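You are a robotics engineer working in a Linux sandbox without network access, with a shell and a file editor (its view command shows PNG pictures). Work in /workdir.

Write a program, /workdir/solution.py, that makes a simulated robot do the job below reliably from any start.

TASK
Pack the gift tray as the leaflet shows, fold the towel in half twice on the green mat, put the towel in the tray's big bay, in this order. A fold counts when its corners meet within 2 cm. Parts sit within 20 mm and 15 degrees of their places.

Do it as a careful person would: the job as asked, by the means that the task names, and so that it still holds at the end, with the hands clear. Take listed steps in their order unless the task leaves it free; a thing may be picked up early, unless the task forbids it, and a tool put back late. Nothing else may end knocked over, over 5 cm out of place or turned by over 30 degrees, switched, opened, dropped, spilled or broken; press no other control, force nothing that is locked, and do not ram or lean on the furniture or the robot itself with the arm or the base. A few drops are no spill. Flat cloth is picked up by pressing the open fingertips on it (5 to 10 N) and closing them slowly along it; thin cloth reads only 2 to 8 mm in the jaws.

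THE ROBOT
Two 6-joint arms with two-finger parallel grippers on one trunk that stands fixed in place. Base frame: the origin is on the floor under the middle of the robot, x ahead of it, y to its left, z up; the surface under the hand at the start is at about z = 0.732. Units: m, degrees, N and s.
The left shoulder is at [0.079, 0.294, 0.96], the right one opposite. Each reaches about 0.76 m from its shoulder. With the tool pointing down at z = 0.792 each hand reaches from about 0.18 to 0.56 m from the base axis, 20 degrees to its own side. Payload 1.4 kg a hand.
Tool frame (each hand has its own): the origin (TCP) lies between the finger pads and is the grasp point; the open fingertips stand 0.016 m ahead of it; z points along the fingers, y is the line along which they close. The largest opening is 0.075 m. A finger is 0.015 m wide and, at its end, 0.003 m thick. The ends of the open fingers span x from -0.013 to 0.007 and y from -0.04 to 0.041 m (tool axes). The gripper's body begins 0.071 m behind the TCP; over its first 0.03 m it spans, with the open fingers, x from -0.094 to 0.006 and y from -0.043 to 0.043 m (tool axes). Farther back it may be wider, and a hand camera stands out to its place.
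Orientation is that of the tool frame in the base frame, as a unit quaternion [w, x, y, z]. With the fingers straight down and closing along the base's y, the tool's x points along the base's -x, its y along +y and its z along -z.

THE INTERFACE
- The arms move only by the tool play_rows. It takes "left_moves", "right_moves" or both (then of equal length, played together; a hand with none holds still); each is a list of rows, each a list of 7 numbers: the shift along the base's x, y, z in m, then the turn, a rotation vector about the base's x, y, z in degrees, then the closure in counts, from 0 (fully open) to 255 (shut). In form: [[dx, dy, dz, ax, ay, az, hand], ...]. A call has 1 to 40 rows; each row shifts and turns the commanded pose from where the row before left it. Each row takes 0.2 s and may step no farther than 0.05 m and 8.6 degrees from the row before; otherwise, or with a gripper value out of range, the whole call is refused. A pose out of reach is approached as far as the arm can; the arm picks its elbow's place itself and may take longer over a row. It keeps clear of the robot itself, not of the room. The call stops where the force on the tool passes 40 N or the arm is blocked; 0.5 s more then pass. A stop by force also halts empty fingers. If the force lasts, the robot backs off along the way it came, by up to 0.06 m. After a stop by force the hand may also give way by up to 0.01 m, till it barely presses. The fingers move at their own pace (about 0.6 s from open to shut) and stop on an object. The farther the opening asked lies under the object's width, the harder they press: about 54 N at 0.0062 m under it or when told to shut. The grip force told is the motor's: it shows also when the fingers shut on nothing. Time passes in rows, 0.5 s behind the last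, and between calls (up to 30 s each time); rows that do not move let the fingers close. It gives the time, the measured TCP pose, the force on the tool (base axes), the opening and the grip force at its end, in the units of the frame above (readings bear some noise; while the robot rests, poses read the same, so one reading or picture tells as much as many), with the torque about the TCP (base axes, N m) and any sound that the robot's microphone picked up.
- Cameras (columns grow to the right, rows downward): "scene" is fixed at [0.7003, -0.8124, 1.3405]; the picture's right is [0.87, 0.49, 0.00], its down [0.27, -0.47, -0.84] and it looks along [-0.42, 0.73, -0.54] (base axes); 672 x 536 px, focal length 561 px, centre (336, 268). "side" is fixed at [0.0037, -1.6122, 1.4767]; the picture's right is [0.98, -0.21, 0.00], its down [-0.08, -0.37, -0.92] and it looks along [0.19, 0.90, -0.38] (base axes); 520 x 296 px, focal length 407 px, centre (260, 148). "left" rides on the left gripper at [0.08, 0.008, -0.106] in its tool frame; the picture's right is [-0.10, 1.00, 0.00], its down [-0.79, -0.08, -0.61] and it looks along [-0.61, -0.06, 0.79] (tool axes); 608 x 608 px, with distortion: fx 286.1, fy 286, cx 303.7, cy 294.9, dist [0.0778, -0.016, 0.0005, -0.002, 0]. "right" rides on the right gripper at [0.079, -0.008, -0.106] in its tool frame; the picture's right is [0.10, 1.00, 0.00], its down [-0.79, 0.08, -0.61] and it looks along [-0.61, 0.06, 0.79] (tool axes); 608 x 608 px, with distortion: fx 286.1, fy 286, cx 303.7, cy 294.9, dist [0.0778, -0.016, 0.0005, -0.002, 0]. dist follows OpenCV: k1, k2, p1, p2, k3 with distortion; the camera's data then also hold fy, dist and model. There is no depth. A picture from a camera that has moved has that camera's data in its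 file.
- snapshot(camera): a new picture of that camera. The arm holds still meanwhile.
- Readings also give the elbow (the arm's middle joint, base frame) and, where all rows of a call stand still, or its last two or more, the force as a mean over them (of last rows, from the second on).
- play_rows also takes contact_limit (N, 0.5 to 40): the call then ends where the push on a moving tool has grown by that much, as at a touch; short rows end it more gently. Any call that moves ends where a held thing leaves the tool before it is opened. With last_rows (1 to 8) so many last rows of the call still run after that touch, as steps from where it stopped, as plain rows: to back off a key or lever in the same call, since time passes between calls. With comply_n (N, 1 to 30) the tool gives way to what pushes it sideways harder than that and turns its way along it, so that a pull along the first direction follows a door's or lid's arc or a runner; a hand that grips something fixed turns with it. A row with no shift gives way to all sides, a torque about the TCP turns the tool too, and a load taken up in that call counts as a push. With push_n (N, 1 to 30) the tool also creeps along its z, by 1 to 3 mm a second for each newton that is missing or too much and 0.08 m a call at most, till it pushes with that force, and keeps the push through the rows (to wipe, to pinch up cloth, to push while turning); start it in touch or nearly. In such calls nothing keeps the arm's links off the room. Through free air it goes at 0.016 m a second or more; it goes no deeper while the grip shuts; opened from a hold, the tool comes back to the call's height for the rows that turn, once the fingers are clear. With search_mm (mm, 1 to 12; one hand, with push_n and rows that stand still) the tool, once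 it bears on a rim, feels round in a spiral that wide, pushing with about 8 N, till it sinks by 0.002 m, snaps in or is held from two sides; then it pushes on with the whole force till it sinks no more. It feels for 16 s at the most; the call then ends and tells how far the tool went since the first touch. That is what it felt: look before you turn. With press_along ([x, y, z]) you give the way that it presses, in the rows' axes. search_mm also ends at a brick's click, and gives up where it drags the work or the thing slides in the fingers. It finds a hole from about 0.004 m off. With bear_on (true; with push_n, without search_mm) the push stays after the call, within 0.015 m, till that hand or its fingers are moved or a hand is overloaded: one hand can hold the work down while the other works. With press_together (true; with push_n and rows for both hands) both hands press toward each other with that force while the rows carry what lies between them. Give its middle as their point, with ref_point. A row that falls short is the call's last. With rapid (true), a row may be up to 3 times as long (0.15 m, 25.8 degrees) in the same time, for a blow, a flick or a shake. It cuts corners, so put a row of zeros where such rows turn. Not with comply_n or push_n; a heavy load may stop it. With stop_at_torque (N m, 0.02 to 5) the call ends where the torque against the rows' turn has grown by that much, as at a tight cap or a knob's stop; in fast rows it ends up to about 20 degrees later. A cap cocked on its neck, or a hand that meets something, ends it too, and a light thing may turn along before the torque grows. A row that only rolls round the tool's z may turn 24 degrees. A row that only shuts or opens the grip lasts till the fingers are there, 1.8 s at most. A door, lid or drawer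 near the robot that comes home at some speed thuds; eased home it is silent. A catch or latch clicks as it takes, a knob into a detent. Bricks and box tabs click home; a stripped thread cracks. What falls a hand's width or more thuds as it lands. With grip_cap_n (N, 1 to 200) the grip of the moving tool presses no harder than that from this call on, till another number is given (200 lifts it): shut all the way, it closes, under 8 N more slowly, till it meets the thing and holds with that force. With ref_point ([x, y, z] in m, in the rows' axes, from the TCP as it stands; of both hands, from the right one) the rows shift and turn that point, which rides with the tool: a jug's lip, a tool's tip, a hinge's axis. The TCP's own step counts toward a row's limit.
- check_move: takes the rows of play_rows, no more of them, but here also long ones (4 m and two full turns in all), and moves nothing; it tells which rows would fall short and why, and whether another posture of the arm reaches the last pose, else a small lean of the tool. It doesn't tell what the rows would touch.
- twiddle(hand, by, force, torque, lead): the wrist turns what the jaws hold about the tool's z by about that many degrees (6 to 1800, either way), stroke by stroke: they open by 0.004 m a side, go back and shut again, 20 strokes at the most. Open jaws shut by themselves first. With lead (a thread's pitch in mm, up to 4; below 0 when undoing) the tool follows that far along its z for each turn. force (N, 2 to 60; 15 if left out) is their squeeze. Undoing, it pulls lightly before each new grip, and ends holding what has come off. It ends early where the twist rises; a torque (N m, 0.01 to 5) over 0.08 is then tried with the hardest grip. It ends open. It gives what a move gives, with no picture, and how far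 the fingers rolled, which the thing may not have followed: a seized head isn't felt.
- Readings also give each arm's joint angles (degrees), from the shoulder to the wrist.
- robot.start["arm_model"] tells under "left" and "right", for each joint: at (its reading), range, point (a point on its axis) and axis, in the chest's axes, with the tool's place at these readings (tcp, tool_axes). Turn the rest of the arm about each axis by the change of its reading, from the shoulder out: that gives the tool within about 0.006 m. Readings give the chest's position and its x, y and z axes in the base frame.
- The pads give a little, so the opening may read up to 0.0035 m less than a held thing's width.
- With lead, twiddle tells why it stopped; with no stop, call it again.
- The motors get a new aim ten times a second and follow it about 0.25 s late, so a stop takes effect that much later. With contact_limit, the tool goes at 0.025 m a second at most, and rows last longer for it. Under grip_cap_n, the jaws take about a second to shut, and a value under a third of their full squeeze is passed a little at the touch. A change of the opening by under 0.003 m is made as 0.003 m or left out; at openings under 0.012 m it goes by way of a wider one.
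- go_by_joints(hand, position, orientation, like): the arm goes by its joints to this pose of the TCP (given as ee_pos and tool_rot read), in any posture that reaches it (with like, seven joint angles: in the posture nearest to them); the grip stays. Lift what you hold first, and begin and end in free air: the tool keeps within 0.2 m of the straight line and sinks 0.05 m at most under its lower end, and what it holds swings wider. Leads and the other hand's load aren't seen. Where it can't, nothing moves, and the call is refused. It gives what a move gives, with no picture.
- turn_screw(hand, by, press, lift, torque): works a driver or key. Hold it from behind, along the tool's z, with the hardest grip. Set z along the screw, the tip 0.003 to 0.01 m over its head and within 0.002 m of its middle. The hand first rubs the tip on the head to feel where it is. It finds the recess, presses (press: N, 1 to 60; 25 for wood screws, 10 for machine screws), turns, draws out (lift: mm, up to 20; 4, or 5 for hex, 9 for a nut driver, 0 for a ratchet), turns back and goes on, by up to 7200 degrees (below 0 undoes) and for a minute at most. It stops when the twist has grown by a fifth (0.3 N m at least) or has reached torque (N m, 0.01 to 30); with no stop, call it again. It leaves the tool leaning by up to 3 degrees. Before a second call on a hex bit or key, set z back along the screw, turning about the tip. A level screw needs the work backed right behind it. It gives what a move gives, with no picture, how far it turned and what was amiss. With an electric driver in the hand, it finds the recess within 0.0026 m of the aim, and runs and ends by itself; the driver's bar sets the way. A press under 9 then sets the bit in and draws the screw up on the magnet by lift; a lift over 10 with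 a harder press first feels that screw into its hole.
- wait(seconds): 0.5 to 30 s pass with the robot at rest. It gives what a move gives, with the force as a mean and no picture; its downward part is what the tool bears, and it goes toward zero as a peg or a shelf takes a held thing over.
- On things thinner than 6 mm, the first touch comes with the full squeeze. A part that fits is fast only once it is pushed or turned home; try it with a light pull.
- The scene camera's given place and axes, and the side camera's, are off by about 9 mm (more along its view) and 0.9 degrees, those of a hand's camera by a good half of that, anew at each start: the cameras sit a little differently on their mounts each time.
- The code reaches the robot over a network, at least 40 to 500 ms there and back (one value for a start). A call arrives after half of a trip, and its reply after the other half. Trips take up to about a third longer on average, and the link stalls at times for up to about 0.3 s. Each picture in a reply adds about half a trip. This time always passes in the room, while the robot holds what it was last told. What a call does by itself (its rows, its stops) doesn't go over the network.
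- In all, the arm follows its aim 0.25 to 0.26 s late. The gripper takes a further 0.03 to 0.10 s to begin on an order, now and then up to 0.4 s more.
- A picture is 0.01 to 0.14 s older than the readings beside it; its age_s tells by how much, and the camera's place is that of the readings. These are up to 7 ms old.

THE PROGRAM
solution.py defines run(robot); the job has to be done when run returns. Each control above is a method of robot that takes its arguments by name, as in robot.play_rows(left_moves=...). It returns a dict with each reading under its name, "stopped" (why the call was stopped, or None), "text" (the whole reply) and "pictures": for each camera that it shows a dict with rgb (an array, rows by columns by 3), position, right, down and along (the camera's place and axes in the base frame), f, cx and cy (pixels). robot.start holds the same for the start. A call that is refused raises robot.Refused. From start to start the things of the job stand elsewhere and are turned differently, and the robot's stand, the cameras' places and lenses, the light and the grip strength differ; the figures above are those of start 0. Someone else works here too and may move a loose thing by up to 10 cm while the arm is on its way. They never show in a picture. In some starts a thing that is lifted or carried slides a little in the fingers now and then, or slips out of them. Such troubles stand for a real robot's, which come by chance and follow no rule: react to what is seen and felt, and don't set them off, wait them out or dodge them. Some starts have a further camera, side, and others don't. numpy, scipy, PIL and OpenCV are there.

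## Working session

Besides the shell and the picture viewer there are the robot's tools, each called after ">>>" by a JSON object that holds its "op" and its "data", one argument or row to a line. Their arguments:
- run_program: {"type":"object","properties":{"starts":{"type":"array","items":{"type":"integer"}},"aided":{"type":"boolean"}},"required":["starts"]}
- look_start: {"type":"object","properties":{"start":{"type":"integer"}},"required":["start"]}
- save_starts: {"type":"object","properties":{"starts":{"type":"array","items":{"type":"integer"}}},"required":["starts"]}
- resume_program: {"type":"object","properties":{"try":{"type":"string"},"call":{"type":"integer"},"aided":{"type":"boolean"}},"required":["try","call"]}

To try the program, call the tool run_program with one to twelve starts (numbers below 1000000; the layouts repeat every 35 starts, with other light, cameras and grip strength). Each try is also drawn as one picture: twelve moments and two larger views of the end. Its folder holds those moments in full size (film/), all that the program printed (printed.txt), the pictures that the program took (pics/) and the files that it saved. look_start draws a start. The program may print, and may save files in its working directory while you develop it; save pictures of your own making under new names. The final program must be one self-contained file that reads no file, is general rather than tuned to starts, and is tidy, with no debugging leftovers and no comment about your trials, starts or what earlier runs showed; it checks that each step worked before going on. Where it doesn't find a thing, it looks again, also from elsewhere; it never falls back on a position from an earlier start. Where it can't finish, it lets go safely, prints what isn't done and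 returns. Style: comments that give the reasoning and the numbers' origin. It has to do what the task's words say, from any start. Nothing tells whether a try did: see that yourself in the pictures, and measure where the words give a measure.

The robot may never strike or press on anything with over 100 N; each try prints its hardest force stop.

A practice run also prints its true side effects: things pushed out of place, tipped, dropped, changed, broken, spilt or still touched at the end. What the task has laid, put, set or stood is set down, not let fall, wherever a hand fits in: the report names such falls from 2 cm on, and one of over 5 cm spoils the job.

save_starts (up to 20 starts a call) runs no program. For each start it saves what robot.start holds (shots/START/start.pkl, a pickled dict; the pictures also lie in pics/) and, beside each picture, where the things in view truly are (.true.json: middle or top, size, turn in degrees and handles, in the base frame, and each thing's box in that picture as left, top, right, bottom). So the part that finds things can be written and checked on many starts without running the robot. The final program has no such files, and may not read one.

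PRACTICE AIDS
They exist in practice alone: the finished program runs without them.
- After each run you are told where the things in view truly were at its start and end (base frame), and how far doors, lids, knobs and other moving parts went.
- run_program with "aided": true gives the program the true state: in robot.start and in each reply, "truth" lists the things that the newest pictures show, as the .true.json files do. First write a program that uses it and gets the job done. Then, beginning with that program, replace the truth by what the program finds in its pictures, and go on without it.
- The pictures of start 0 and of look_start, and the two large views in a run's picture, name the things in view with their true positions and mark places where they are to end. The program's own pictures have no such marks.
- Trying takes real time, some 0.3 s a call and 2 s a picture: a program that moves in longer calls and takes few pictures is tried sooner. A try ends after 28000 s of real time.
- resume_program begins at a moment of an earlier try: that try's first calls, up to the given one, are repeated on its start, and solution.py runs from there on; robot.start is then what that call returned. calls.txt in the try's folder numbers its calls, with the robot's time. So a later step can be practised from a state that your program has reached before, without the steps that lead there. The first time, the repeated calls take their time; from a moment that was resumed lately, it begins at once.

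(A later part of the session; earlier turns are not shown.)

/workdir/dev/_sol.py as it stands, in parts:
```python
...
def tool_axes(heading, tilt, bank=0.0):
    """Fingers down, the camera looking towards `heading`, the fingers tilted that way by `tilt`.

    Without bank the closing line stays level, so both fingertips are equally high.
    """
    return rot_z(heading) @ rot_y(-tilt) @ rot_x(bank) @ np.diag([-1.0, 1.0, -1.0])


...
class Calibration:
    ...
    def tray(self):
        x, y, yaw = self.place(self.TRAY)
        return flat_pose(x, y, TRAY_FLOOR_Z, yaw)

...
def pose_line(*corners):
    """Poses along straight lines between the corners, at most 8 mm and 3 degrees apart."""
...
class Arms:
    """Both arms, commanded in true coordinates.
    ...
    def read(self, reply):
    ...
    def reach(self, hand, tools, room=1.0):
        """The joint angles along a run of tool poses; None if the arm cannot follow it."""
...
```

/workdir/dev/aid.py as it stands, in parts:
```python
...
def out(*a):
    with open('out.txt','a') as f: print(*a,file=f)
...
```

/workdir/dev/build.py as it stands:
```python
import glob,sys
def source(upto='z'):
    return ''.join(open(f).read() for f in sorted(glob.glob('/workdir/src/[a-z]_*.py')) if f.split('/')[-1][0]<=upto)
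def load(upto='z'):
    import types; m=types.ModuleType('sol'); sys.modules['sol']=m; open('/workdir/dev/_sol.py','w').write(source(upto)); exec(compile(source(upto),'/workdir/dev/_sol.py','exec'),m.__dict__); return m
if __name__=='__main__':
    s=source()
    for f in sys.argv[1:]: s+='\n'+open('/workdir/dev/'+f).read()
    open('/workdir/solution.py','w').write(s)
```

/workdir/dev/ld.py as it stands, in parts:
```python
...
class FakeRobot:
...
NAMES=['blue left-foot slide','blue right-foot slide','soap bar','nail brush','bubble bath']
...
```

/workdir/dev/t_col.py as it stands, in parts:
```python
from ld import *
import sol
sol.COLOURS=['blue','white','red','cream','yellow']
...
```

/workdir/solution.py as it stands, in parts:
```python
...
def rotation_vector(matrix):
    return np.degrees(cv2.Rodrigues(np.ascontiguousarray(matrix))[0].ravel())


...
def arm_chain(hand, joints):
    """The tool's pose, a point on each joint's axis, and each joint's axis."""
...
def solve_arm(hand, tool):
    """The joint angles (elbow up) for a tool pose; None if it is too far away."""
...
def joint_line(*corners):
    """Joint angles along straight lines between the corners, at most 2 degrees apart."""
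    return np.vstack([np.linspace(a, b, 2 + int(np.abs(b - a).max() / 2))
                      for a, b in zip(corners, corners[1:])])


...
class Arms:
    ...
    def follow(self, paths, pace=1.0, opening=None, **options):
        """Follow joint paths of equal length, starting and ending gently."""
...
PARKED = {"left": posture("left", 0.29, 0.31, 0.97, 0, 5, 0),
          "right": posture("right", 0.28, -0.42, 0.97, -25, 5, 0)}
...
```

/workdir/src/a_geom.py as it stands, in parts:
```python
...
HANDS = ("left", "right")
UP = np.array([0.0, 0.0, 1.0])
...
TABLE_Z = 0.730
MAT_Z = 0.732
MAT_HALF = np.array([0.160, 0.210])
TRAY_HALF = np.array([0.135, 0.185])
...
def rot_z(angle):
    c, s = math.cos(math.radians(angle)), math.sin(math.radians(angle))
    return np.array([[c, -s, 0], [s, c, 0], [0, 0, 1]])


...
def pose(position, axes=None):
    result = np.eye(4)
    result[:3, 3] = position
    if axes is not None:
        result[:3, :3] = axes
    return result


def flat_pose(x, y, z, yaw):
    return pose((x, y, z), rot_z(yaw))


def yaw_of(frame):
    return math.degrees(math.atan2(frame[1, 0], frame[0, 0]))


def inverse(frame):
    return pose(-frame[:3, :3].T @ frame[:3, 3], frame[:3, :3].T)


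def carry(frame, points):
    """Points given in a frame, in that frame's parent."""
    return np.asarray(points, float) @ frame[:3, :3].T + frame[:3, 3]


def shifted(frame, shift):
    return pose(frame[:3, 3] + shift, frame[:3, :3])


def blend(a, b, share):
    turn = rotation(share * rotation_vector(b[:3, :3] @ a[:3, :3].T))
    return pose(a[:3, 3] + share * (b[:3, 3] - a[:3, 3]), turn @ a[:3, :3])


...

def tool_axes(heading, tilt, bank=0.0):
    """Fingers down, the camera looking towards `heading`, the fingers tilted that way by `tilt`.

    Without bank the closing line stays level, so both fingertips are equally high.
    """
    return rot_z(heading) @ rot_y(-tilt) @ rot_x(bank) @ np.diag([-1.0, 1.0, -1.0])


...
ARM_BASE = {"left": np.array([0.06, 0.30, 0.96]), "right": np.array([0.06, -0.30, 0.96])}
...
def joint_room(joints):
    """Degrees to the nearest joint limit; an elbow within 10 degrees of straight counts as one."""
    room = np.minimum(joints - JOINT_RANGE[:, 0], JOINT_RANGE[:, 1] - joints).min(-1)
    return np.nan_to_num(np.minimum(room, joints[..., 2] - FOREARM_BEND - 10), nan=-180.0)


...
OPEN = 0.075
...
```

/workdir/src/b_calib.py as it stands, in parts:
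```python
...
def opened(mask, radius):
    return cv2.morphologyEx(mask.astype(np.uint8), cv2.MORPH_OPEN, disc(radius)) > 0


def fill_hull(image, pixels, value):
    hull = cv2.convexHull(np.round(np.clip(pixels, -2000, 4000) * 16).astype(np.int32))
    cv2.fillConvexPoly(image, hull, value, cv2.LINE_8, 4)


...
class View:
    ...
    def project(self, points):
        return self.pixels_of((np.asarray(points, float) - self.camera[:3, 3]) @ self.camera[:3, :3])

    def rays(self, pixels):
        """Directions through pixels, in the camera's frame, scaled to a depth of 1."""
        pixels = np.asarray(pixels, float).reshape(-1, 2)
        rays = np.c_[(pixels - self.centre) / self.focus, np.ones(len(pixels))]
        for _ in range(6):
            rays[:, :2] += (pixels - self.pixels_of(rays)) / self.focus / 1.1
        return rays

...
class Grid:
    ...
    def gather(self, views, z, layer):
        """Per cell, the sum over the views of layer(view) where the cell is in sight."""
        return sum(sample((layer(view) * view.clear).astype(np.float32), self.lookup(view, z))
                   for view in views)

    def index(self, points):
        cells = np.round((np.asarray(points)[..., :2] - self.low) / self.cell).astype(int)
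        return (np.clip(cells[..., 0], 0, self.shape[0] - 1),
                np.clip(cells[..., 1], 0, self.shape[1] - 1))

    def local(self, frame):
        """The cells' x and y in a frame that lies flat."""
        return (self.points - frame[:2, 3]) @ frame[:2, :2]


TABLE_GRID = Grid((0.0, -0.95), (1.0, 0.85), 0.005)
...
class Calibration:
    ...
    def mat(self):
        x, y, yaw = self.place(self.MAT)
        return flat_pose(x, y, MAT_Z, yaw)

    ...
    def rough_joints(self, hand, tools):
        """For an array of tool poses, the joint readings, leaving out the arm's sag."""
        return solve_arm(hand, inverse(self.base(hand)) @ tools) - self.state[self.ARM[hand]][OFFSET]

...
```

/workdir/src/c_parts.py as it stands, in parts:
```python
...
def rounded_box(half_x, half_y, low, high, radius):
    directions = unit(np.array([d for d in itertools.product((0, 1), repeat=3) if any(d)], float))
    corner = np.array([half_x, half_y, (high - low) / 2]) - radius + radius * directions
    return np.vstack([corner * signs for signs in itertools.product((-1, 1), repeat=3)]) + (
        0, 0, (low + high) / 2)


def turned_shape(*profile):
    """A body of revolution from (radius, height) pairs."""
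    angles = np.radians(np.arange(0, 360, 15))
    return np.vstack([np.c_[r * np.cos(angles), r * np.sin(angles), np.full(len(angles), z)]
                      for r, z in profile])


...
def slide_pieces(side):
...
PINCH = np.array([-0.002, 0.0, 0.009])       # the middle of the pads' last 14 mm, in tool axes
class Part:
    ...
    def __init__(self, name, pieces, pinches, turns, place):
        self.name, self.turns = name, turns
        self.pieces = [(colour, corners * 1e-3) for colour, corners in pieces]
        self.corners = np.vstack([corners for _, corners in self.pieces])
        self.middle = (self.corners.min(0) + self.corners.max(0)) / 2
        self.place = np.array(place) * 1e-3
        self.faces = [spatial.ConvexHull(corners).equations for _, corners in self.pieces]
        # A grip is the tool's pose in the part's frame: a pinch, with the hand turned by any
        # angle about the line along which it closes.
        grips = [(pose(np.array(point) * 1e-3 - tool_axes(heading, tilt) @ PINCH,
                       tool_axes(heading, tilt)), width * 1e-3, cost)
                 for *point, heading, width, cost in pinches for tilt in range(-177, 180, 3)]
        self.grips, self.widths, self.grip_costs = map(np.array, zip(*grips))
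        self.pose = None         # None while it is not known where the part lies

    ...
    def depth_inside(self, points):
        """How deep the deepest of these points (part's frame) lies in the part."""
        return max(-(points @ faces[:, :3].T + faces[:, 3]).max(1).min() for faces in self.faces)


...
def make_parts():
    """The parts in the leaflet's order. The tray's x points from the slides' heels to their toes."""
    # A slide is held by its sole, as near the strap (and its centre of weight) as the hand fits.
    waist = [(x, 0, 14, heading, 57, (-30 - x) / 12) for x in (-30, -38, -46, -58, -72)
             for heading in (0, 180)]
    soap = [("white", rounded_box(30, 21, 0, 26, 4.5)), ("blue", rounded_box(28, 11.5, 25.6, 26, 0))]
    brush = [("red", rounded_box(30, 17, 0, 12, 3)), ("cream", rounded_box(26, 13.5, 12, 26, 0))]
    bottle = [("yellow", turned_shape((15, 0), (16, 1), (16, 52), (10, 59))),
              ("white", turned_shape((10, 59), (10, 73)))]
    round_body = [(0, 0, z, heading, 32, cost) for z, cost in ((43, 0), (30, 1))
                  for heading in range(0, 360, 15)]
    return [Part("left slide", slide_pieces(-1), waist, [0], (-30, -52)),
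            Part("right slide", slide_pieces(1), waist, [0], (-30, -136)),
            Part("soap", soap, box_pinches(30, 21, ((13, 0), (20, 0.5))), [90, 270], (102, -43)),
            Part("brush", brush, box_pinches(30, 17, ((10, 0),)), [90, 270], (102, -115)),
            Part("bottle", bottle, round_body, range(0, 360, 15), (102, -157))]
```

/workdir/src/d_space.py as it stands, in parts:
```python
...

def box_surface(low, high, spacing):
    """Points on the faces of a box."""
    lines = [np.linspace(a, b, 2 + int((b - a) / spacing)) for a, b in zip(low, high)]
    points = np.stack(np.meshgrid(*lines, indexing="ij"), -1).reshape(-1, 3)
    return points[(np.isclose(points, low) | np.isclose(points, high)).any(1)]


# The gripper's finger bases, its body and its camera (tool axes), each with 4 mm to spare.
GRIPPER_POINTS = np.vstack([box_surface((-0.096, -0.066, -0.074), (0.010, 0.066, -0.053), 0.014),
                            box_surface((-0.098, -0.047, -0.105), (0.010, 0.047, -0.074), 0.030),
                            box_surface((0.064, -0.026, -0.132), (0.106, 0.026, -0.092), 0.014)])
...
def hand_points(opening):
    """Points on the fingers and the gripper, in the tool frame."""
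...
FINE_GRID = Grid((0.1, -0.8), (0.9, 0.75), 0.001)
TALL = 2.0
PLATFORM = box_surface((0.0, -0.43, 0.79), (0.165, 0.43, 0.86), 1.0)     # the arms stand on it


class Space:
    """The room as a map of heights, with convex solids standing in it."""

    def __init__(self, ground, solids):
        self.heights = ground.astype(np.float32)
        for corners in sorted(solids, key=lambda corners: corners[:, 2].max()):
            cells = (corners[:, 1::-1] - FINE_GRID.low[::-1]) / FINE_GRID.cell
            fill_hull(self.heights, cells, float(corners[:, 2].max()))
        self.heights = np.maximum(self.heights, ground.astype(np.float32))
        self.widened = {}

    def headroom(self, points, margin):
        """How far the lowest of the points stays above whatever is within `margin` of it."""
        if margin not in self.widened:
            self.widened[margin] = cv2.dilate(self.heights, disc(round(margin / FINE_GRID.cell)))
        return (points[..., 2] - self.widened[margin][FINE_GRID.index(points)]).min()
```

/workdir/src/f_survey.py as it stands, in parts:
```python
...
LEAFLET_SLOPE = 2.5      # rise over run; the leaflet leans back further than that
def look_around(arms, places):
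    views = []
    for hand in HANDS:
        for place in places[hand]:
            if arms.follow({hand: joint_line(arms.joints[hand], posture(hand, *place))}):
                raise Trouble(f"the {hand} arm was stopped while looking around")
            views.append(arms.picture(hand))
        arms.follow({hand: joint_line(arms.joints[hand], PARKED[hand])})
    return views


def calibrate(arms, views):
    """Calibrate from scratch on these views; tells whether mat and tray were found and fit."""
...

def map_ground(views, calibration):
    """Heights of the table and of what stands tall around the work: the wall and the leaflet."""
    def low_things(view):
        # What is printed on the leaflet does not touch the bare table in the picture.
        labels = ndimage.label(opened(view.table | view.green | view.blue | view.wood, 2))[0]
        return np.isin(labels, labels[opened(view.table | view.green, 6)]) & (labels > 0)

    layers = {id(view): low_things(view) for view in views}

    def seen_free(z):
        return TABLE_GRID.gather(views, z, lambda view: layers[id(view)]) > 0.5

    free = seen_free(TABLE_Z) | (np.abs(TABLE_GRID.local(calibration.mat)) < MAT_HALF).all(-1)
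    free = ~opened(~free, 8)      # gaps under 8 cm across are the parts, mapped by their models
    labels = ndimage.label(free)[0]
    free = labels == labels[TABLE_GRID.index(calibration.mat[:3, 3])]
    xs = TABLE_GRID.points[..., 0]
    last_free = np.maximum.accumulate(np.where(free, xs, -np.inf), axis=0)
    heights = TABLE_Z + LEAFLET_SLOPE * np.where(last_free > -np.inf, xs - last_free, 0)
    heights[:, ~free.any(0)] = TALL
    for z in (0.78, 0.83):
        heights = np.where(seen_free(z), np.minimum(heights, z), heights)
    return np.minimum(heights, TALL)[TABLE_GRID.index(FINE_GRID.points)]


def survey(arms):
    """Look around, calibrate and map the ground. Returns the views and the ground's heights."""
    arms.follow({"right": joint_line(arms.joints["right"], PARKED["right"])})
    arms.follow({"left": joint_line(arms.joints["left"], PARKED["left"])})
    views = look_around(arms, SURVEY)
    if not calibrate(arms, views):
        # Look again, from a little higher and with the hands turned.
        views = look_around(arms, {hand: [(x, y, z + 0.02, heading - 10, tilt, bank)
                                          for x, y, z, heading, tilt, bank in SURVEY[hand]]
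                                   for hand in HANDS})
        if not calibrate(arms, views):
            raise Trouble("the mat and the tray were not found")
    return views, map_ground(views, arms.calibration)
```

View /workdir/pics/m.png

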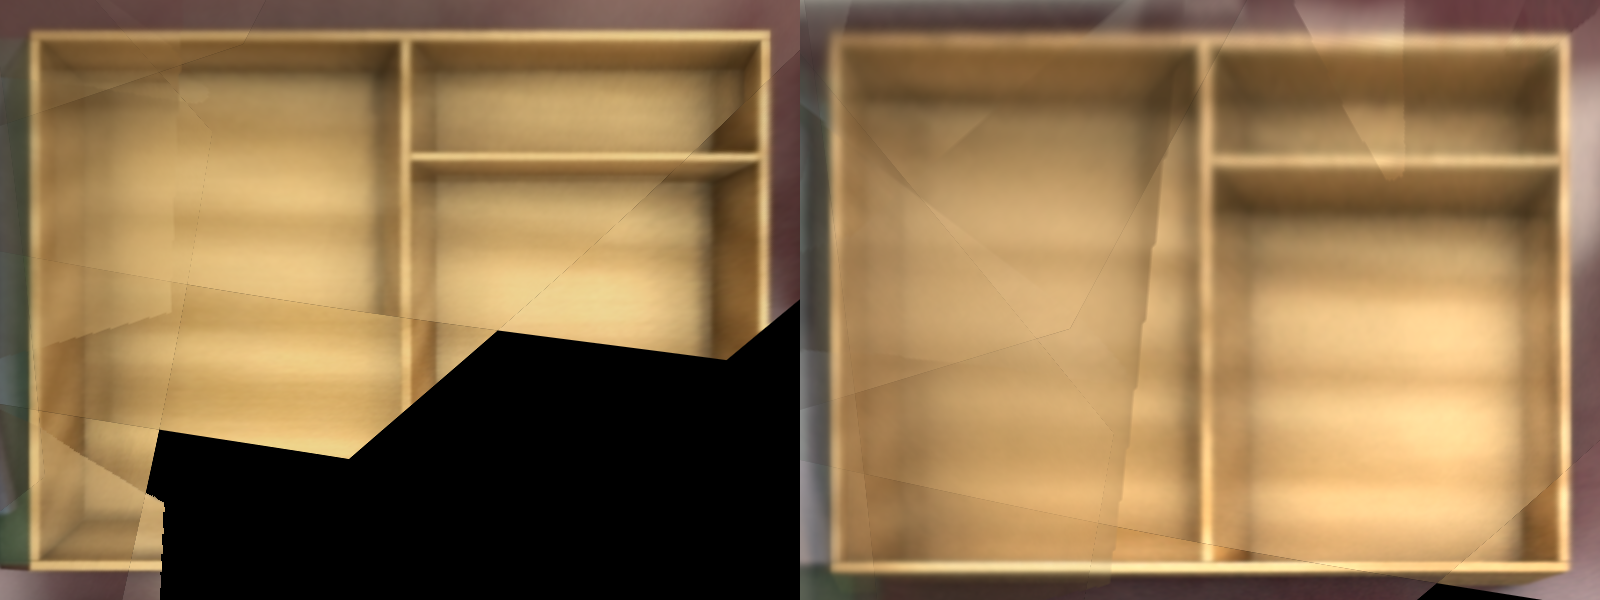

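```bash
cd /workdir; python3 - <<'E'
p='/workdir/src/c_parts.py'; s=open(p).read()
s=s.replace('(-30, -52)','(-30, -50)').replace('(-30, -136)','(-30, -134)').replace('(102, -115)','(102, -114)')
open(p,'w').write(s)
p='/workdir/src/f_survey.py'; s=open(p).read()
a=s.index('def map_ground'); b=s.index('def survey')
s=s[:a]+'''def map_ground(views, calibration, solids):
    """Heights of the table and of what stands tall around the work: the wall and the leaflet.

    A place is free where some view shows the table, the mat or one of the known solids behind it.
    """
    layers = {}
    for view in views:
        layer = opened(view.table | view.green, 2).astype(np.uint8)
        for corners in solids:
            if view.depths(corners).min() > 0.03:
                fill_hull(layer, view.project(corners), 1)
        layers[view] = layer

    def seen_free(z):
        return TABLE_GRID.gather(views, z, layers.get) > 0.5

    free = seen_free(TABLE_Z) | (np.abs(TABLE_GRID.local(calibration.mat)) < MAT_HALF).all(-1)
    free |= (np.abs(TABLE_GRID.local(calibration.tray)) < TRAY_HALF).all(-1)
    free = ~opened(~free, 8)      # gaps under 8 cm across are small things, or glare
    labels = ndimage.label(free)[0]
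    free = labels == labels[TABLE_GRID.index(calibration.mat[:3, 3])]
    xs = TABLE_GRID.points[..., 0]
    walled = free.sum(0) < 20
    free |= xs < calibration.mat[0, 3] - MAT_HALF[0] / 2
    heights = TABLE_Z + LEAFLET_SLOPE * (xs - np.maximum.accumulate(xs * free, axis=0))
    heights[:, walled] = TALL
    for z in (0.78, 0.83):
        heights = np.where(seen_free(z), np.minimum(heights, z), heights)
    return heights[TABLE_GRID.index(FINE_GRID.points)].astype(np.float32)


'''+s[b:]
s=s.replace("    return views, map_ground(views, arms.calibration)","    return views").replace("Look around, calibrate and map the ground. Returns the views and the ground's heights.","Look around and calibrate. Returns the views.")
open(p,'w').write(s)
p='/workdir/src/b_calib.py'; s=open(p).read()
s=s.replace('''    def rays(self, pixels):''','''    def depths(self, points):
        return (np.asarray(points, float) - self.camera[:3, 3]) @ self.camera[:3, 2]

    def rays(self, pixels):''')
open(p,'w').write(s)
p='/workdir/src/d_space.py'; s=open(p).read()
s=s.replace("self.heights = ground.astype(np.float32)","self.heights = ground.copy()").replace("np.maximum(self.heights, ground.astype(np.float32))","np.maximum(self.heights, ground)")
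s=s.replace('''

class Space:''','''
# The tray's floor, its four walls and its two dividers (mm, from the middle of its floor).
TRAY_SOLIDS = [box_surface(low, high, 1e3) * 1e-3 for low, high in (
    ((-135, -185, -5), (135, 185, 0)),
    ((-135, -185, 0), (-130, 185, 31)), ((130, -185, 0), (135, 185, 31)),
    ((-135, -185, 0), (135, -180, 31)), ((-135, 180, 0), (135, 185, 31)),
    ((-135, -4.5, 0), (135, 0, 31)), ((70, -185, 0), (74, 0, 31)))]
TOWEL_HALF = np.array([0.131, 0.191])
TOWEL_Z = 0.7365


class Space:''')
s=s.replace("box_surface((0.0, -0.43, 0.79), (0.165, 0.43, 0.86), 1.0)","box_corners((0.0, -0.43, 0.79), (0.165, 0.43, 0.86))").replace("box_surface(low, high, 1e3)","box_corners(low, high)")
s=s.replace('''def box_surface(''','''def box_corners(low, high):
    return np.array(list(itertools.product(*zip(low, high))), float)


def box_surface(''')
open(p,'w').write(s)
E
cat > src/h_plan.py <<'E'


# ---------------------------------------------------------------------------------------------
# Planning how a part is moved
# ---------------------------------------------------------------------------------------------

HOVER = 0.060            # above the grip: the fingers are clear and the camera has the part in view
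RELEASE_SPARE = 0.004    # the jaws open this much wider than the part to let it go
# How much wider than the part the jaws open to take it, the margin kept to its neighbours, and
# what settling for less costs.
APPROACHES = ((0.020, 0.006, 0.0), (0.014, 0.003, 1.5), (0.009, 0.002, 4.0), (0.006, 0.0, 7.0))
CARRY_LIFTS = (0.025, 0.045, 0.075, 0.095, 0.12)     # lowest first: what slips should not fall far
RELAY_COST = 3.0

Plan = collections.namedtuple("Plan", "cost hand grip opening goal")


class Scene:
    """Where things are, and the ways in which the arms can move a part among them."""

    def __init__(self, arms):
        self.arms = arms
        self.parts = make_parts()
        self.ground = np.full(FINE_GRID.shape, TABLE_Z, np.float32)

    def solids(self, without=None):
        calibration = self.arms.calibration
        solids = [carry(calibration.tray, corners) for corners in TRAY_SOLIDS]
        solids.append(carry(calibration.mat, box_corners((*-MAT_HALF, -0.002), (*MAT_HALF, 0))))
        solids.append(carry(calibration.mat, box_corners((*-TOWEL_HALF, 0), (*TOWEL_HALF, TOWEL_Z - MAT_Z))))
        for part in self.parts:
            if part is not without and part.pose is not None:
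                solids += part.solids()
        return solids

    def space(self, without=None):
        return Space(self.ground, self.solids(without) + [PLATFORM])

    def places(self, part):
        """The poses in the tray that look as the leaflet shows the part."""
        return np.array([self.arms.calibration.tray @ flat_pose(*part.place, 0, turn)
                         for turn in part.turns])

    def relays(self, part):
        """Poses on the towel where one hand can leave a part for the other, with their costs."""
        frames, costs = [], []
        for x, y, yaw in itertools.product(np.arange(-0.09, 0.1, 0.03), np.arange(-0.15, 0.16, 0.05),
                                           range(0, 360, 20) if len(part.turns) < 4 else range(0, 360, 15)):
            frame = flat_pose(x, y, TOWEL_Z - MAT_Z, yaw)
            if (np.abs(carry(frame, part.corners)[:, :2]) < TOWEL_HALF - 0.012).all():
                frames.append(self.arms.calibration.mat @ frame)
                costs.append(5 * math.hypot(x, y))
        return np.array(frames), np.array(costs)

    def strain(self, hand, frames, grips):
        """For each frame and grip, how awkward the arm's posture is; infinite if out of reach."""
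        tools = frames[:, None] @ grips
        joints = self.arms.calibration.rough_joints(hand, tools)
        room = joint_room(joints)
        tilt = np.degrees(np.arcsin(np.clip(-tools[..., 2, 0], -1, 1)))
        cost = (((tilt - 18) / 20) ** 2 + (joints[..., 5] / 70) ** 2 + (tools[..., 2, 1] / 0.15) ** 2
                + 20 / np.maximum(room, 1))
        return np.where((room > 3) & (tools[..., 2, 2] < -0.5), cost, np.inf)

    def fits(self, hand, tool, opening, space, margin):
        """Whether the arm can come straight down to this pose, the jaws this far open."""
        path = self.arms.reach(hand, [tool, shifted(tool, HOVER * UP)])
        return path is not None and self.arms.headroom(hand, path[:1], space, margin, opening) > 0.001

    def approach(self, hand, part, frame, grip, space):
        """The opening with which this grip can be taken, and its cost; None if it cannot."""
        width = part.widths[grip]
        for spare, margin, cost in APPROACHES:
            opening = min(width + spare, OPEN)
            if self.fits(hand, frame @ part.grips[grip], opening, space, margin):
                # Only the pads may touch the part.
                closed = carry(part.grips[grip], hand_points(round(width, 3)))
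                return (opening, cost) if part.depth_inside(closed) < 0.0008 else None
        return None

    def carry_path(self, hand, start, goal, load, width, space):
        """The lowest free way from above one tool pose to above another, as joint angles."""
        base = ARM_BASE[hand] * (1, 1, 0)
        bearings = [math.degrees(math.atan2(tool[1, 3] - base[1], tool[0, 3] - base[0]))
                    for tool in (start, goal)]
        # Seen from the turning arm, the tool goes in a straight line, bowed out or in if need be.
        ends = [inverse(pose(base, rot_z(bearing))) @ tool for bearing, tool in zip(bearings, (start, goal))]
        count = 4 + int(max(abs(bearings[1] - bearings[0]) / 1.5, len(pose_line(*ends))))
        for lift, bow in itertools.product(CARRY_LIFTS, (0.0, -0.05, 0.05, -0.10, 0.10)):
            tools = [pose(base + lift * UP, rot_z(np.interp(share, (0, 1), bearings)))
                     @ shifted(blend(*ends, share), (bow * math.sin(math.pi * share), 0, 0))
                     for share in np.linspace(0, 1, count)]
            path = self.arms.reach(hand, tools)
            if path is not None and self.arms.headroom(hand, path, space, 0.008, width, load) > 0.008:
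                return path
        return None

    def plan(self, hand, part, start, goals, goal_costs, space):
        """The cheapest way for one hand to move the part to one of the goals; None if none."""
        picks = self.strain(hand, start[None], part.grips)[0] + part.grip_costs
        grips = np.flatnonzero(np.isfinite(picks))
        if not len(grips) or not len(goals):
            return None
        costs = picks[grips] + self.strain(hand, goals, part.grips[grips]) + goal_costs[:, None]
        best, failures = None, 0
        for column in np.argsort(costs.min(0)):
            grip, ranking = grips[column], np.argsort(costs[:, column])
            if costs[ranking[0], column] >= (best.cost if best else np.inf) or failures > 12:
                break
            approach = self.approach(hand, part, start, grip, space)
            for row in ranking[:3] if approach else []:
                cost, tool = costs[row, column] + approach[1], goals[row] @ part.grips[grip]
                if cost >= (best.cost if best else np.inf) or not self.fits(
                        hand, tool, part.widths[grip] + RELEASE_SPARE, space, 0.0):
                    continue
                load = carry(inverse(part.grips[grip]), part.surface)
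                if self.carry_path(hand, start @ part.grips[grip], tool, load, part.widths[grip], space) is None:
                    failures += 1
                    continue
                best = Plan(cost, hand, grip, approach[0], goals[row])
        return best

    def next_move(self, part):
        """Straight into the tray if the right hand can do that well, else by way of the towel."""
        space, places = self.space(without=part), self.places(part)
        direct = self.plan("right", part, part.pose, places, np.zeros(len(places)), space)
        # What it would cost the right hand to go on from each relay.
        endings = self.strain("right", places[:2], part.grips) + part.grip_costs
        grips = [grip for row, grip in zip(*np.nonzero(endings < endings.min() + 8))
                 if self.fits("right", places[row] @ part.grips[grip], part.widths[grip] + RELEASE_SPARE, space, 0.0)
                 and part.depth_inside(carry(part.grips[grip], hand_points(round(part.widths[grip], 3)))) < 0.0008]
        if not grips:
            return direct
        relays, costs = self.relays(part)
        costs += RELAY_COST + (self.strain("right", relays, part.grips[grips]) + endings.min(0)[grips]).min(1)
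        useful = costs < (direct.cost if direct else np.inf)
        plans = [self.plan(hand, part, part.pose, relays[useful], costs[useful], space) for hand in HANDS]
        return min((plan for plan in plans + [direct] if plan), default=None)
E
python3 - <<'E'
p='/workdir/src/c_parts.py'; s=open(p).read()
s=s.replace('''        # A grip is the tool's''','''        cloud = box_surface(self.corners.min(0), self.corners.max(0), 0.012)
        self.surface = np.unique(self.corners[spatial.cKDTree(self.corners).query(cloud)[1]], axis=0)
        # A grip is the tool's''')
open(p,'w').write(s)
E
cat > dev/t_plan.py <<'E'
from ld import *
import json,glob,sys
def truth(s):
    T={}
    for k in (s,s+35):
        for f in glob.glob(f'../shots/{k}/pics/*.true.json'):
            for t in json.load(open(f))['things']: T[t['name']]=t
    return T
def setup(s):
    T=truth(s); arms=Arms(FakeRobot(pickle.load(open(f'../shots/{s}/start.pkl','rb')))); m=T['green mat']['top']
    arms.calibration.state[48:]=[m[0]*1e3,m[1]*1e3,0,m[0]*1e3,m[1]*1e3-425,0]; sc=Scene(arms)
    X,Y=np.moveaxis(FINE_GRID.points,2,0); g=sc.ground; g[Y>m[1]+.497]=TALL
    L=T.get('leaflet',dict(centre=[m[0]+.30,m[1]-.2],yaw=-90)); loc=FINE_GRID.local(flat_pose(*L['centre'][:2],0,L['yaw']+90))
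    k=(abs(loc[...,1])<.215)&(loc[...,0]>-.1); g[k]=TABLE_Z+2.5*(loc[...,0][k]+.1)
    for p,n in zip(sc.parts,NAMES): t=T[n]; p.pose=flat_pose(*t['centre'][:2],t['foot_top_z'][0],t['yaw']+(90 if 'slide' in n else 0))
    return sc
def desc(p,pl):
    g=p.grips[pl.grip]; tilt=np.degrees(np.arcsin(-g[2,0])); pin=(g[:3,3]+g[:3,:3]@PINCH)*1e3
    return '%s c%.1f t%d pin(%d,%d,%d) w%d o%d'%(pl.hand[0],pl.cost,tilt,*pin.round(),p.widths[pl.grip]*1e3,pl.opening*1e3)
if __name__=='__main__':
  for s in map(int,sys.argv[1:]):
    sc=setup(s); t=time.time(); L=[]
    for p in sc.parts:
        txt=p.name[:7]+':'
        for k in range(3):
            pl=sc.next_move(p)
            if pl is None: txt+=' NONE!!!'; break
            txt+=' '+desc(p,pl); p.pose=pl.goal
            if np.linalg.norm(pl.goal[:3,3]-sc.places(p)[0][:3,3])<.001: break
            txt+=' ->(%.2f,%.2f,%d)'%(*pl.goal[:2,3],yaw_of(pl.goal))
        p.pose=sc.places(p)[0]; L.append(txt)
        if p.name=='brush': p.pose=shifted(p.pose,(0,.01,0))
    print(s,'%.0fs'%(time.time()-t),'\n   '.join(L),flush=True)
E
cd dev; python3 - <<'E'
import re
s=open('/workdir/src/d_space.py').read(); a=s.index('def box_corners'); b=s.index("# The gripper's finger bases")
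fn=s[a:b]; open('/workdir/src/d_space.py','w').write(s[:a]+s[b:])
s=open('/workdir/src/a_geom.py').read(); a=s.index('def tool_axes'); open('/workdir/src/a_geom.py','w').write(s[:a]+fn+s[a:])
E
python3 t_plan.py 0 21
```

```text
0 8s left sl: l c6.6 t9 pin(-30,0,14) w57 o75 ->(0.35,-0.06,80) r c1.7 t21 pin(-30,0,14) w57 o75
   right s: l c13.4 t-12 pin(-58,0,14) w57 o75 ->(0.35,-0.06,0) r c2.5 t12 pin(-38,0,14) w57 o75
   soap: l c6.1 t21 pin(0,0,13) w60 o75 ->(0.35,-0.06,0) r c2.1 t12 pin(0,0,20) w60 o75
   brush: l c5.7 t14 pin(0,0,10) w60 o75 ->(0.35,-0.06,180) r c1.6 t14 pin(0,0,10) w60 o75
   bottle: l c9.7 t45 pin(0,0,43) w32 o52 ->(0.35,-0.06,29) r c0.8 t21 pin(0,0,43) w32 o52
21 5s left sl: l c6.0 t18 pin(-30,0,14) w57 o75 ->(0.43,-0.01,80) r c1.2 t21 pin(-30,0,14) w57 o75
   right s: l c5.5 t21 pin(-30,0,14) w57 o75 ->(0.49,-0.01,0) r c1.3 t21 pin(-30,0,14) w57 o75
   soap: NONE!!!
   brush: NONE!!!
   bottle: l c10.0 t42 pin(0,0,43) w32 o52 ->(0.49,-0.01,59) r c2.3 t33 pin(0,0,43) w32 o52
```

```bash
cd /workdir/dev; (python3 t_plan.py $(seq 1 17) > /tmp/a.txt &  python3 t_plan.py $(seq 18 34) > /tmp/b.txt; wait); cat /tmp/a.txt /tmp/b.txt | awk '/^[0-9]/{s=$1} /NONE|c1[2-9]\.|c[2-9][0-9]\.|r c[6-9]/{print s, $0}'
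```

```text
1 1 5s left sl: l c13.2 t-12 pin(-58,0,14) w57 o75 ->(0.40,-0.01,20) r c1.2 t21 pin(-30,0,14) w57 o75
1    right s: l c12.0 t-6 pin(-46,0,14) w57 o71 ->(0.40,-0.01,0) r c1.6 t21 pin(-30,0,14) w57 o75
1    soap: NONE!!!
3    right s: NONE!!!
5    brush: NONE!!!
6    right s: l c12.9 t-12 pin(-58,0,14) w57 o75 ->(0.40,-0.01,20) r c1.2 t21 pin(-30,0,14) w57 o75
6    brush: NONE!!!
7    brush: l c26.3 t-36 pin(0,0,10) w34 o54 ->(0.35,0.09,80) r c4.2 t14 pin(0,6,10) w60 o75
8    right s: l c14.6 t-14 pin(-58,0,14) w57 o75 ->(0.38,-0.01,20) r c1.5 t21 pin(-30,0,14) w57 o75
8    brush: NONE!!!
9 9 5s left sl: NONE!!!
9    soap: NONE!!!
9    brush: NONE!!!
10 10 8s left sl: NONE!!!
10    brush: NONE!!!
11 11 15s left sl: NONE!!!
11    right s: NONE!!!
11    brush: l c24.2 t-36 pin(0,0,10) w34 o54 ->(0.29,0.14,180) r c1.1 t14 pin(0,0,10) w60 o75
12    brush: NONE!!!
13 13 5s left sl: NONE!!!
13    brush: NONE!!!
14    soap: NONE!!!
14    brush: NONE!!!
15    soap: NONE!!!
15    brush: l c24.3 t-29 pin(0,0,10) w60 o75 ->(0.39,0.04,-40) r c3.3 t14 pin(0,-6,10) w60 o75
16 16 8s left sl: NONE!!!
16    brush: NONE!!!
17    right s: l c12.9 t-12 pin(-58,0,14) w57 o75 ->(0.40,-0.01,20) r c1.2 t21 pin(-30,0,14) w57 o75
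18    brush: NONE!!!
19    soap: NONE!!!
19    brush: NONE!!!
19    bottle: l c12.4 t48 pin(0,0,43) w32 o52 ->(0.49,0.04,-14) r c1.8 t29 pin(0,0,43) w32 o52
20    soap: l c16.8 t48 pin(-19,0,20) w42 o62 ->(0.45,-0.06,-59) r c4.7 t12 pin(0,-13,20) w60 o75
20    brush: NONE!!!
21    soap: NONE!!!
21    brush: NONE!!!
22    soap: NONE!!!
22    brush: NONE!!!
22    bottle: NONE!!!
23    soap: NONE!!!
23    brush: NONE!!!
24    soap: NONE!!!
24    brush: NONE!!!
25    brush: NONE!!!
26    soap: NONE!!!
27 27 12s left sl: NONE!!!
27    right s: NONE!!!
27    brush: l c21.9 t-21 pin(0,0,10) w60 o75 ->(0.36,0.09,119) r c0.9 t14 pin(0,0,10) w60 o75
28    brush: l c23.2 t-36 pin(0,0,10) w60 o75 ->(0.39,0.04,140) r c1.2 t14 pin(0,0,10) w60 o75
29 29 7s left sl: NONE!!!
29    soap: l c18.4 t48 pin(0,-7,20) w60 o68 ->(0.45,-0.01,-100) r c2.2 t12 pin(0,0,20) w60 o75
30    brush: NONE!!!
31    brush: NONE!!!
33    right s: l c16.8 t-12 pin(-58,0,14) w57 o75 ->(0.35,0.09,20) r c5.0 t-3 pin(-46,0,14) w57 o75
33    brush: l c14.0 t-21 pin(0,0,10) w34 o54 ->(0.29,0.14,160) r c0.8 t14 pin(0,0,10) w60 o75
34 34 7s left sl: NONE!!!
34    right s: NONE!!!
34    brush: NONE!!!
```

```bash
cd /workdir; python3 - <<'E'
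p='/workdir/src/c_parts.py'; s=open(p).read()
a=s.index('PINCH = '); 
s=s[:a]+'''PINCH = np.array([0.0, 0.0, 0.010])       # 6 to 8 mm from the fingertip, whichever way it is tilted
WIDEST_GRIP = 0.068


class Part:
    """A thing to be packed: convex pieces of one colour each, listed from the bottom up.

    A pinch is (x, y, z, heading of the hand, cost); `turns` are the turns about the vertical
    that leave the part looking as the leaflet shows it; `place` is its (x, y) in the tray.
    """

    def __init__(self, name, pieces, pinches, turns, place):
        self.name, self.turns = name, turns
        self.pieces = [(colour, corners * 1e-3) for colour, corners in pieces]
        self.corners = np.vstack([corners for _, corners in self.pieces])
        self.middle = (self.corners.min(0) + self.corners.max(0)) / 2
        self.place = np.array(place) * 1e-3
        self.faces = [spatial.ConvexHull(corners).equations for _, corners in self.pieces]
        cloud = box_surface(self.corners.min(0), self.corners.max(0), 0.012)
        self.surface = np.unique(self.corners[spatial.cKDTree(self.corners).query(cloud)[1]], axis=0)
        # A grip is the tool's pose in the part's frame: a pinch, with the hand turned by any
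        # angle about the line along which it closes.
        grips = [(pose(np.array(point) * 1e-3 - tool_axes(heading, tilt) @ PINCH,
                       tool_axes(heading, tilt)), cost)
                 for *point, heading, cost in pinches for tilt in range(-177, 180, 3)]
        self.grips, self.grip_costs = map(np.array, zip(*grips))
        self.pose = None         # None while it is not known where the part lies

    def solids(self, frame=None):
        return [carry(self.pose if frame is None else frame, corners) for _, corners in self.pieces]

    @functools.lru_cache(maxsize=None)
    def width(self, grip):
        """The opening at which the pads meet the part; infinite if more than the pads would."""
        tool = self.grips[grip]
        body, pads = carry(tool, GRIPPER_POINTS), carry(tool, hand_points(0.0)[len(GRIPPER_POINTS):] * (1, 0, 1))
        extent = 0.0
        for faces in self.faces:
            if (body @ faces[:, :3].T + faces[:, 3]).max(1).min() < 0.002:
                return math.inf
            # Where the lines through the pads, along which they close, enter and leave the piece.
            slopes = faces[:, :3] @ tool[:3, 1] + 1e-9
            cuts = -(pads @ faces[:, :3].T + faces[:, 3]) / slopes
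            low, high = cuts[:, slopes < 0].max(1), cuts[:, slopes > 0].min(1)
            extent = max(extent, np.max(np.maximum(-low, high), where=low < high, initial=0.0))
        return 2 * extent if 2 * extent <= WIDEST_GRIP else math.inf


def box_pinches(half_x, half_y, heights):
    """Across the length or the width, at the middle or, to reach further, nearer one end."""
    pinches = []
    for heading, along in ((0, half_x), (90, half_y), (180, half_x), (270, half_y)):
        for share, (z, cost) in itertools.product((0, 0.35, 0.65), heights):
            x, y, _ = rot_z(heading) @ (-share * along, 0, 0)
            pinches.append((x, y, z, heading, cost + 5 * share))
    return pinches


def make_parts():
    """The parts in the leaflet's order. The tray's x points from the slides' heels to their toes."""
    # A slide is held by its sole, as near the strap (and its centre of weight) as the hand fits.
    waist = [(x, 0, 14, heading, abs(x + 26) / 12) for x in (-10, -18, -26, -36, -48, -60, -72)
             for heading in (0, 180)]
    soap = [("white", rounded_box(30, 21, 0, 26, 4.5)), ("blue", rounded_box(28, 11.5, 25.6, 26, 0))]
    brush = [("red", rounded_box(30, 17, 0, 12, 3)), ("cream", rounded_box(26, 13.5, 12, 26, 0))]
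    bottle = [("yellow", turned_shape((15, 0), (16, 1), (16, 52), (10, 59))),
              ("white", turned_shape((10, 59), (10, 73)))]
    round_body = [(0, 0, z, heading, cost) for z, cost in ((45, 0), (30, 1))
                  for heading in range(0, 360, 15)]
    return [Part("left slide", slide_pieces(-1), waist, [0], (-30, -50)),
            Part("right slide", slide_pieces(1), waist, [0], (-30, -134)),
            Part("soap", soap, box_pinches(30, 21, ((14, 0), (20, 0.5))), [90, 270], (102, -43)),
            Part("brush", brush, box_pinches(30, 17, ((11, 0),)), [90, 270], (102, -114)),
            Part("bottle", bottle, round_body, range(0, 360, 15), (102, -157))]
'''
open(p,'w').write(s)
p='/workdir/src/h_plan.py'; s=open(p).read()
a=s.index('    def approach'); b=s.index('    def carry_path')
s=s[:a]+'''    def approach(self, hand, part, frame, grip, space):
        """The opening with which this grip can be taken, and its cost; None if it cannot."""
        width = part.width(grip)
        for spare, margin, cost in APPROACHES if width < OPEN else ():
            opening = min(width + spare, OPEN)
            if self.fits(hand, frame @ part.grips[grip], opening, space, margin):
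                return opening, cost + max(0.0, width - 0.061) * 500
        return None

    def releases(self, hand, part, frame, grip, space):
        """Whether there is room to set the part down there and to let go."""
        width = part.width(grip)
        return width < OPEN and self.fits(hand, frame @ part.grips[grip], width + RELEASE_SPARE, space, 0.0)

'''+s[b:]
s=s.replace('''or not self.fits(
                        hand, tool, part.widths[grip] + RELEASE_SPARE, space, 0.0):''','''or not self.releases(hand, part, goals[row], grip, space):''')
s=s.replace('load, part.widths[grip], space','load, part.width(grip), space')
a=s.index('                 if self.fits("right", places[row]'); b=s.index('        if not grips:')
s=s[:a]+'''                 if self.releases("right", part, places[row], grip, space)]
'''+s[b:]
open(p,'w').write(s)
p='/workdir/dev/t_plan.py'; s=open(p).read()
s=s.replace('p.widths[pl.grip]','p.width(pl.grip)').replace("txt+=' NONE!!!'; break","txt+=' NONE!!! '+why(sc,p); break")
s=s.replace("if __name__",'''def why(sc,p):
    sp=sc.space(without=p); st=sc.strain('left',p.pose[None],p.grips)[0]; gs=np.flatnonzero(np.isfinite(st))
    ok=[g for g in gs if sc.approach('left',p,p.pose,g,sp)]
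    bare=Space(sc.ground,[PLATFORM]); ok2=[g for g in gs if sc.approach('left',p,p.pose,g,bare)]
    bare=Space(np.full_like(sc.ground,TABLE_Z),[]); ok3=[g for g in gs if sc.approach('left',p,p.pose,g,bare)]
    pl=sc.places(p)[0]; e=sc.strain('right',pl[None],p.grips)[0]; fin=[g for g in np.flatnonzero(np.isfinite(e))]; rel=[g for g in fin if sc.releases('right',p,pl,g,sp)]
    return f'({p.pose[0,3]:.2f},{p.pose[1,3]:.2f},{yaw_of(p.pose):.0f}) ik {len(gs)} table {len(ok3)} walls {len(ok2)} all {len(ok)} | end ik {len(fin)} rel {len(rel)}'
if __name__''')
open(p,'w').write(s)
E
cd dev; cat > allplan.sh <<'E'
(python3 t_plan.py $(seq 0 17) > /tmp/a.txt &  python3 t_plan.py $(seq 18 34) > /tmp/b.txt; wait); cat /tmp/a.txt /tmp/b.txt | awk '/^[0-9]/{s=$1} /NONE|c1[5-9]\.|c[2-9][0-9]\.|r c[6-9]/{print s, $0}'
E
bash allplan.sh
```

```text
1    soap: NONE!!! (0.71,0.07,-62) ik 1 table 0 walls 0 all 0 | end ik 389 rel 21
3    right s: NONE!!! (0.26,0.39,-7) ik 299 table 145 walls 16 all 16 | end ik 259 rel 7
5    brush: NONE!!! (0.67,0.50,59) ik 29 table 3 walls 3 all 0 | end ik 208 rel 59
9 9 11s left sl: NONE!!! (0.37,0.40,-23) ik 332 table 190 walls 32 all 32 | end ik 235 rel 149
9    soap: NONE!!! (0.67,0.42,80) ik 62 table 37 walls 0 all 0 | end ik 455 rel 24
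10 10 11s left sl: NONE!!! (0.29,0.37,-34) ik 441 table 264 walls 0 all 0 | end ik 233 rel 149
11 11 19s left sl: NONE!!! (0.26,0.42,171) ik 295 table 189 walls 118 all 118 | end ik 281 rel 46
11    right s: NONE!!! (0.26,0.29,1) ik 208 table 92 walls 17 all 17 | end ik 312 rel 111
13 13 10s left sl: NONE!!! (0.35,0.43,-171) ik 212 table 155 walls 0 all 0 | end ik 211 rel 149
13    brush: NONE!!! (0.56,0.41,43) ik 174 table 115 walls 15 all 15 | end ik 154 rel 7
14    soap: NONE!!! (0.72,0.23,-22) ik 42 table 21 walls 21 all 0 | end ik 383 rel 11
15    soap: NONE!!! (0.55,0.41,110) ik 461 table 375 walls 20 all 20 | end ik 383 rel 11
16 16 13s left sl: NONE!!! (0.32,0.40,-14) ik 355 table 190 walls 45 all 45 | end ik 235 rel 149
16    brush: NONE!!! (0.49,0.42,44) ik 226 table 166 walls 3 all 3 | end ik 179 rel 40
19    brush: NONE!!! (0.73,0.46,3) ik 15 table 1 walls 1 all 1 | end ik 59 rel 2
21    soap: NONE!!! (0.76,0.21,-59) ik 0 table 0 walls 0 all 0 | end ik 123 rel 4
21    brush: NONE!!! (0.65,0.31,73) ik 40 table 23 walls 23 all 23 | end ik 51 rel 0
22    soap: NONE!!! (0.64,0.40,29) ik 82 table 57 walls 55 all 33 | end ik 455 rel 24
22    bottle: NONE!!! (0.54,0.41,178) ik 794 table 690 walls 194 all 194 | end ik 555 rel 231
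23    soap: NONE!!! (0.77,0.28,59) ik 6 table 0 walls 0 all 0 | end ik 100 rel 7
24    soap: NONE!!! (0.69,0.59,-115) ik 2 table 0 walls 0 all 0 | end ik 596 rel 27
27 27 19s left sl: NONE!!! (0.34,0.56,19) ik 218 table 157 walls 54 all 54 | end ik 217 rel 108
27    right s: NONE!!! (0.27,0.42,-9) ik 402 table 224 walls 17 all 17 | end ik 240 rel 69
29 29 9s left sl: NONE!!! (0.42,0.43,-158) ik 178 table 122 walls 35 all 35 | end ik 218 rel 149
29    soap: l c15.9 t48 pin(0,-7,20) w60 o74 ->(0.45,0.04,-80) r c1.6 t18 pin(0,0,20) w60 o75
30    brush: NONE!!! (0.55,0.47,4) ik 205 table 141 walls 43 all 3 | end ik 180 rel 32
31    brush: NONE!!! (0.71,0.40,-24) ik 17 table 1 walls 0 all 0 | end ik 154 rel 7
34 34 13s left sl: NONE!!! (0.30,0.41,-148) ik 217 table 175 walls 0 all 0 | end ik 299 rel 149
34    right s: NONE!!! (0.26,0.24,-3) ik 213 table 96 walls 14 all 14 | end ik 339 rel 116
34    brush: NONE!!! (0.56,0.42,-52) ik 192 table 132 walls 0 all 0 | end ik 193 rel 51
```

```bash
cd /workdir; cat > dev/e4.py <<'E'
def experiment(tap,arms):
    r=tap.robot
    def probe(h,tool):
        q=solve_arm(h,tool)
        if joint_room(q)<0: return 'ik'
        P=[arm_chain(h,j)[0] for j in (arms.joints[h],solve_arm(h,shifted(tool,.1*UP)),q)]
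        rows=[[*map(float,b[:3,3]-a[:3,3]),*map(float,rotation_vector(b[:3,:3]@a[:3,:3].T)),0] for a,b in zip(P,P[1:])]
        return r.check_move(**{h+'_moves':rows})['text'].replace('\n',' | ')[:300]
    arms.follow({"right": joint_line(arms.joints["right"], PARKED["right"])})
    arms.follow({"left": joint_line(arms.joints["left"], PARKED["left"])})
    for t in (0,15,30,45,-12):
        for x in (.30,.28,.26,.24,.22,.20):
            out(t,x,probe('left',pose((x,.3,.754),tool_axes(0,t))))
    for z in (.80,.82,.84,.86,.88,.9):
        out('top',z,probe('left',pose((.12,.05,z),tool_axes(-20,0))))
    for x in (.20,.19,.18,.17,.16,.15):
        out('side',x,probe('left',pose((x,.05,.76),tool_axes(-90,0))))
E
python3 dev/build.py aid.py e4.py; cp solution.py /tmp/s.py; sed -i 's/^import sol$//' solution.py; python3 -c "import ast;ast.parse(open('solution.py').read())"
```

```text
(no output)
```

>>> {"op": "run_program", "data": {
  "starts": [0],
  "aided": true
}}

```text
start 0: the program ran to its end; ended at 7 s after 35 calls; force stops 0; side effects: none; picture: runs/008_start0/film.png
truly, at the start (base frame, m): blue left-foot slide middle [0.274, 0.331, 0.761], turned 97.0 degrees; blue right-foot slide middle [0.293, 0.206, 0.761], turned -92.0 degrees; soap bar middle [0.548, 0.342, 0.743], turned 80.0 degrees; nail brush middle [0.415, 0.308, 0.743], turned -90.0 degrees; bubble bath middle [0.653, 0.123, 0.766], turned -3.0 degrees; towel middle [0.345, -0.064, 0.735], its own corners [[0.22, -0.267, 0.735], [0.482, -0.251, 0.736], [0.464, 0.131, 0.735], [0.202, 0.115, 0.735]], 100% lying open; green mat top [0.345, -0.065, 0.732], turned -90.0 degrees; tray's big bay top [0.345, -0.4, 0.735], turned -90.0 degrees; leaflet middle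 [0.66, -0.153, 0.863], turned -82.0 degrees; gift tray middle [0.345, -0.49, 0.748], turned -90.0 degrees
truly, at the end (base frame, m): blue left-foot slide middle [0.274, 0.331, 0.761], turned 97.0 degrees; blue right-foot slide middle [0.293, 0.206, 0.761], turned -92.0 degrees; soap bar middle [0.548, 0.342, 0.743], turned 80.0 degrees; nail brush middle [0.415, 0.308, 0.743], turned -90.0 degrees; bubble bath middle [0.653, 0.123, 0.766], turned -3.0 degrees; towel middle [0.345, -0.064, 0.735], its own corners [[0.22, -0.267, 0.735], [0.482, -0.251, 0.736], [0.464, 0.131, 0.735], [0.202, 0.115, 0.735]], 100% lying open; green mat top [0.345, -0.065, 0.732], turned -90.0 degrees; tray's big bay top [0.345, -0.4, 0.735], turned -90.0 degrees; gift tray middle [0.345, -0.49, 0.748], turned -90.0 degrees; small grey right-foot slide middle [0.405, -0.767, 0.761], turned 93.0 degrees
```

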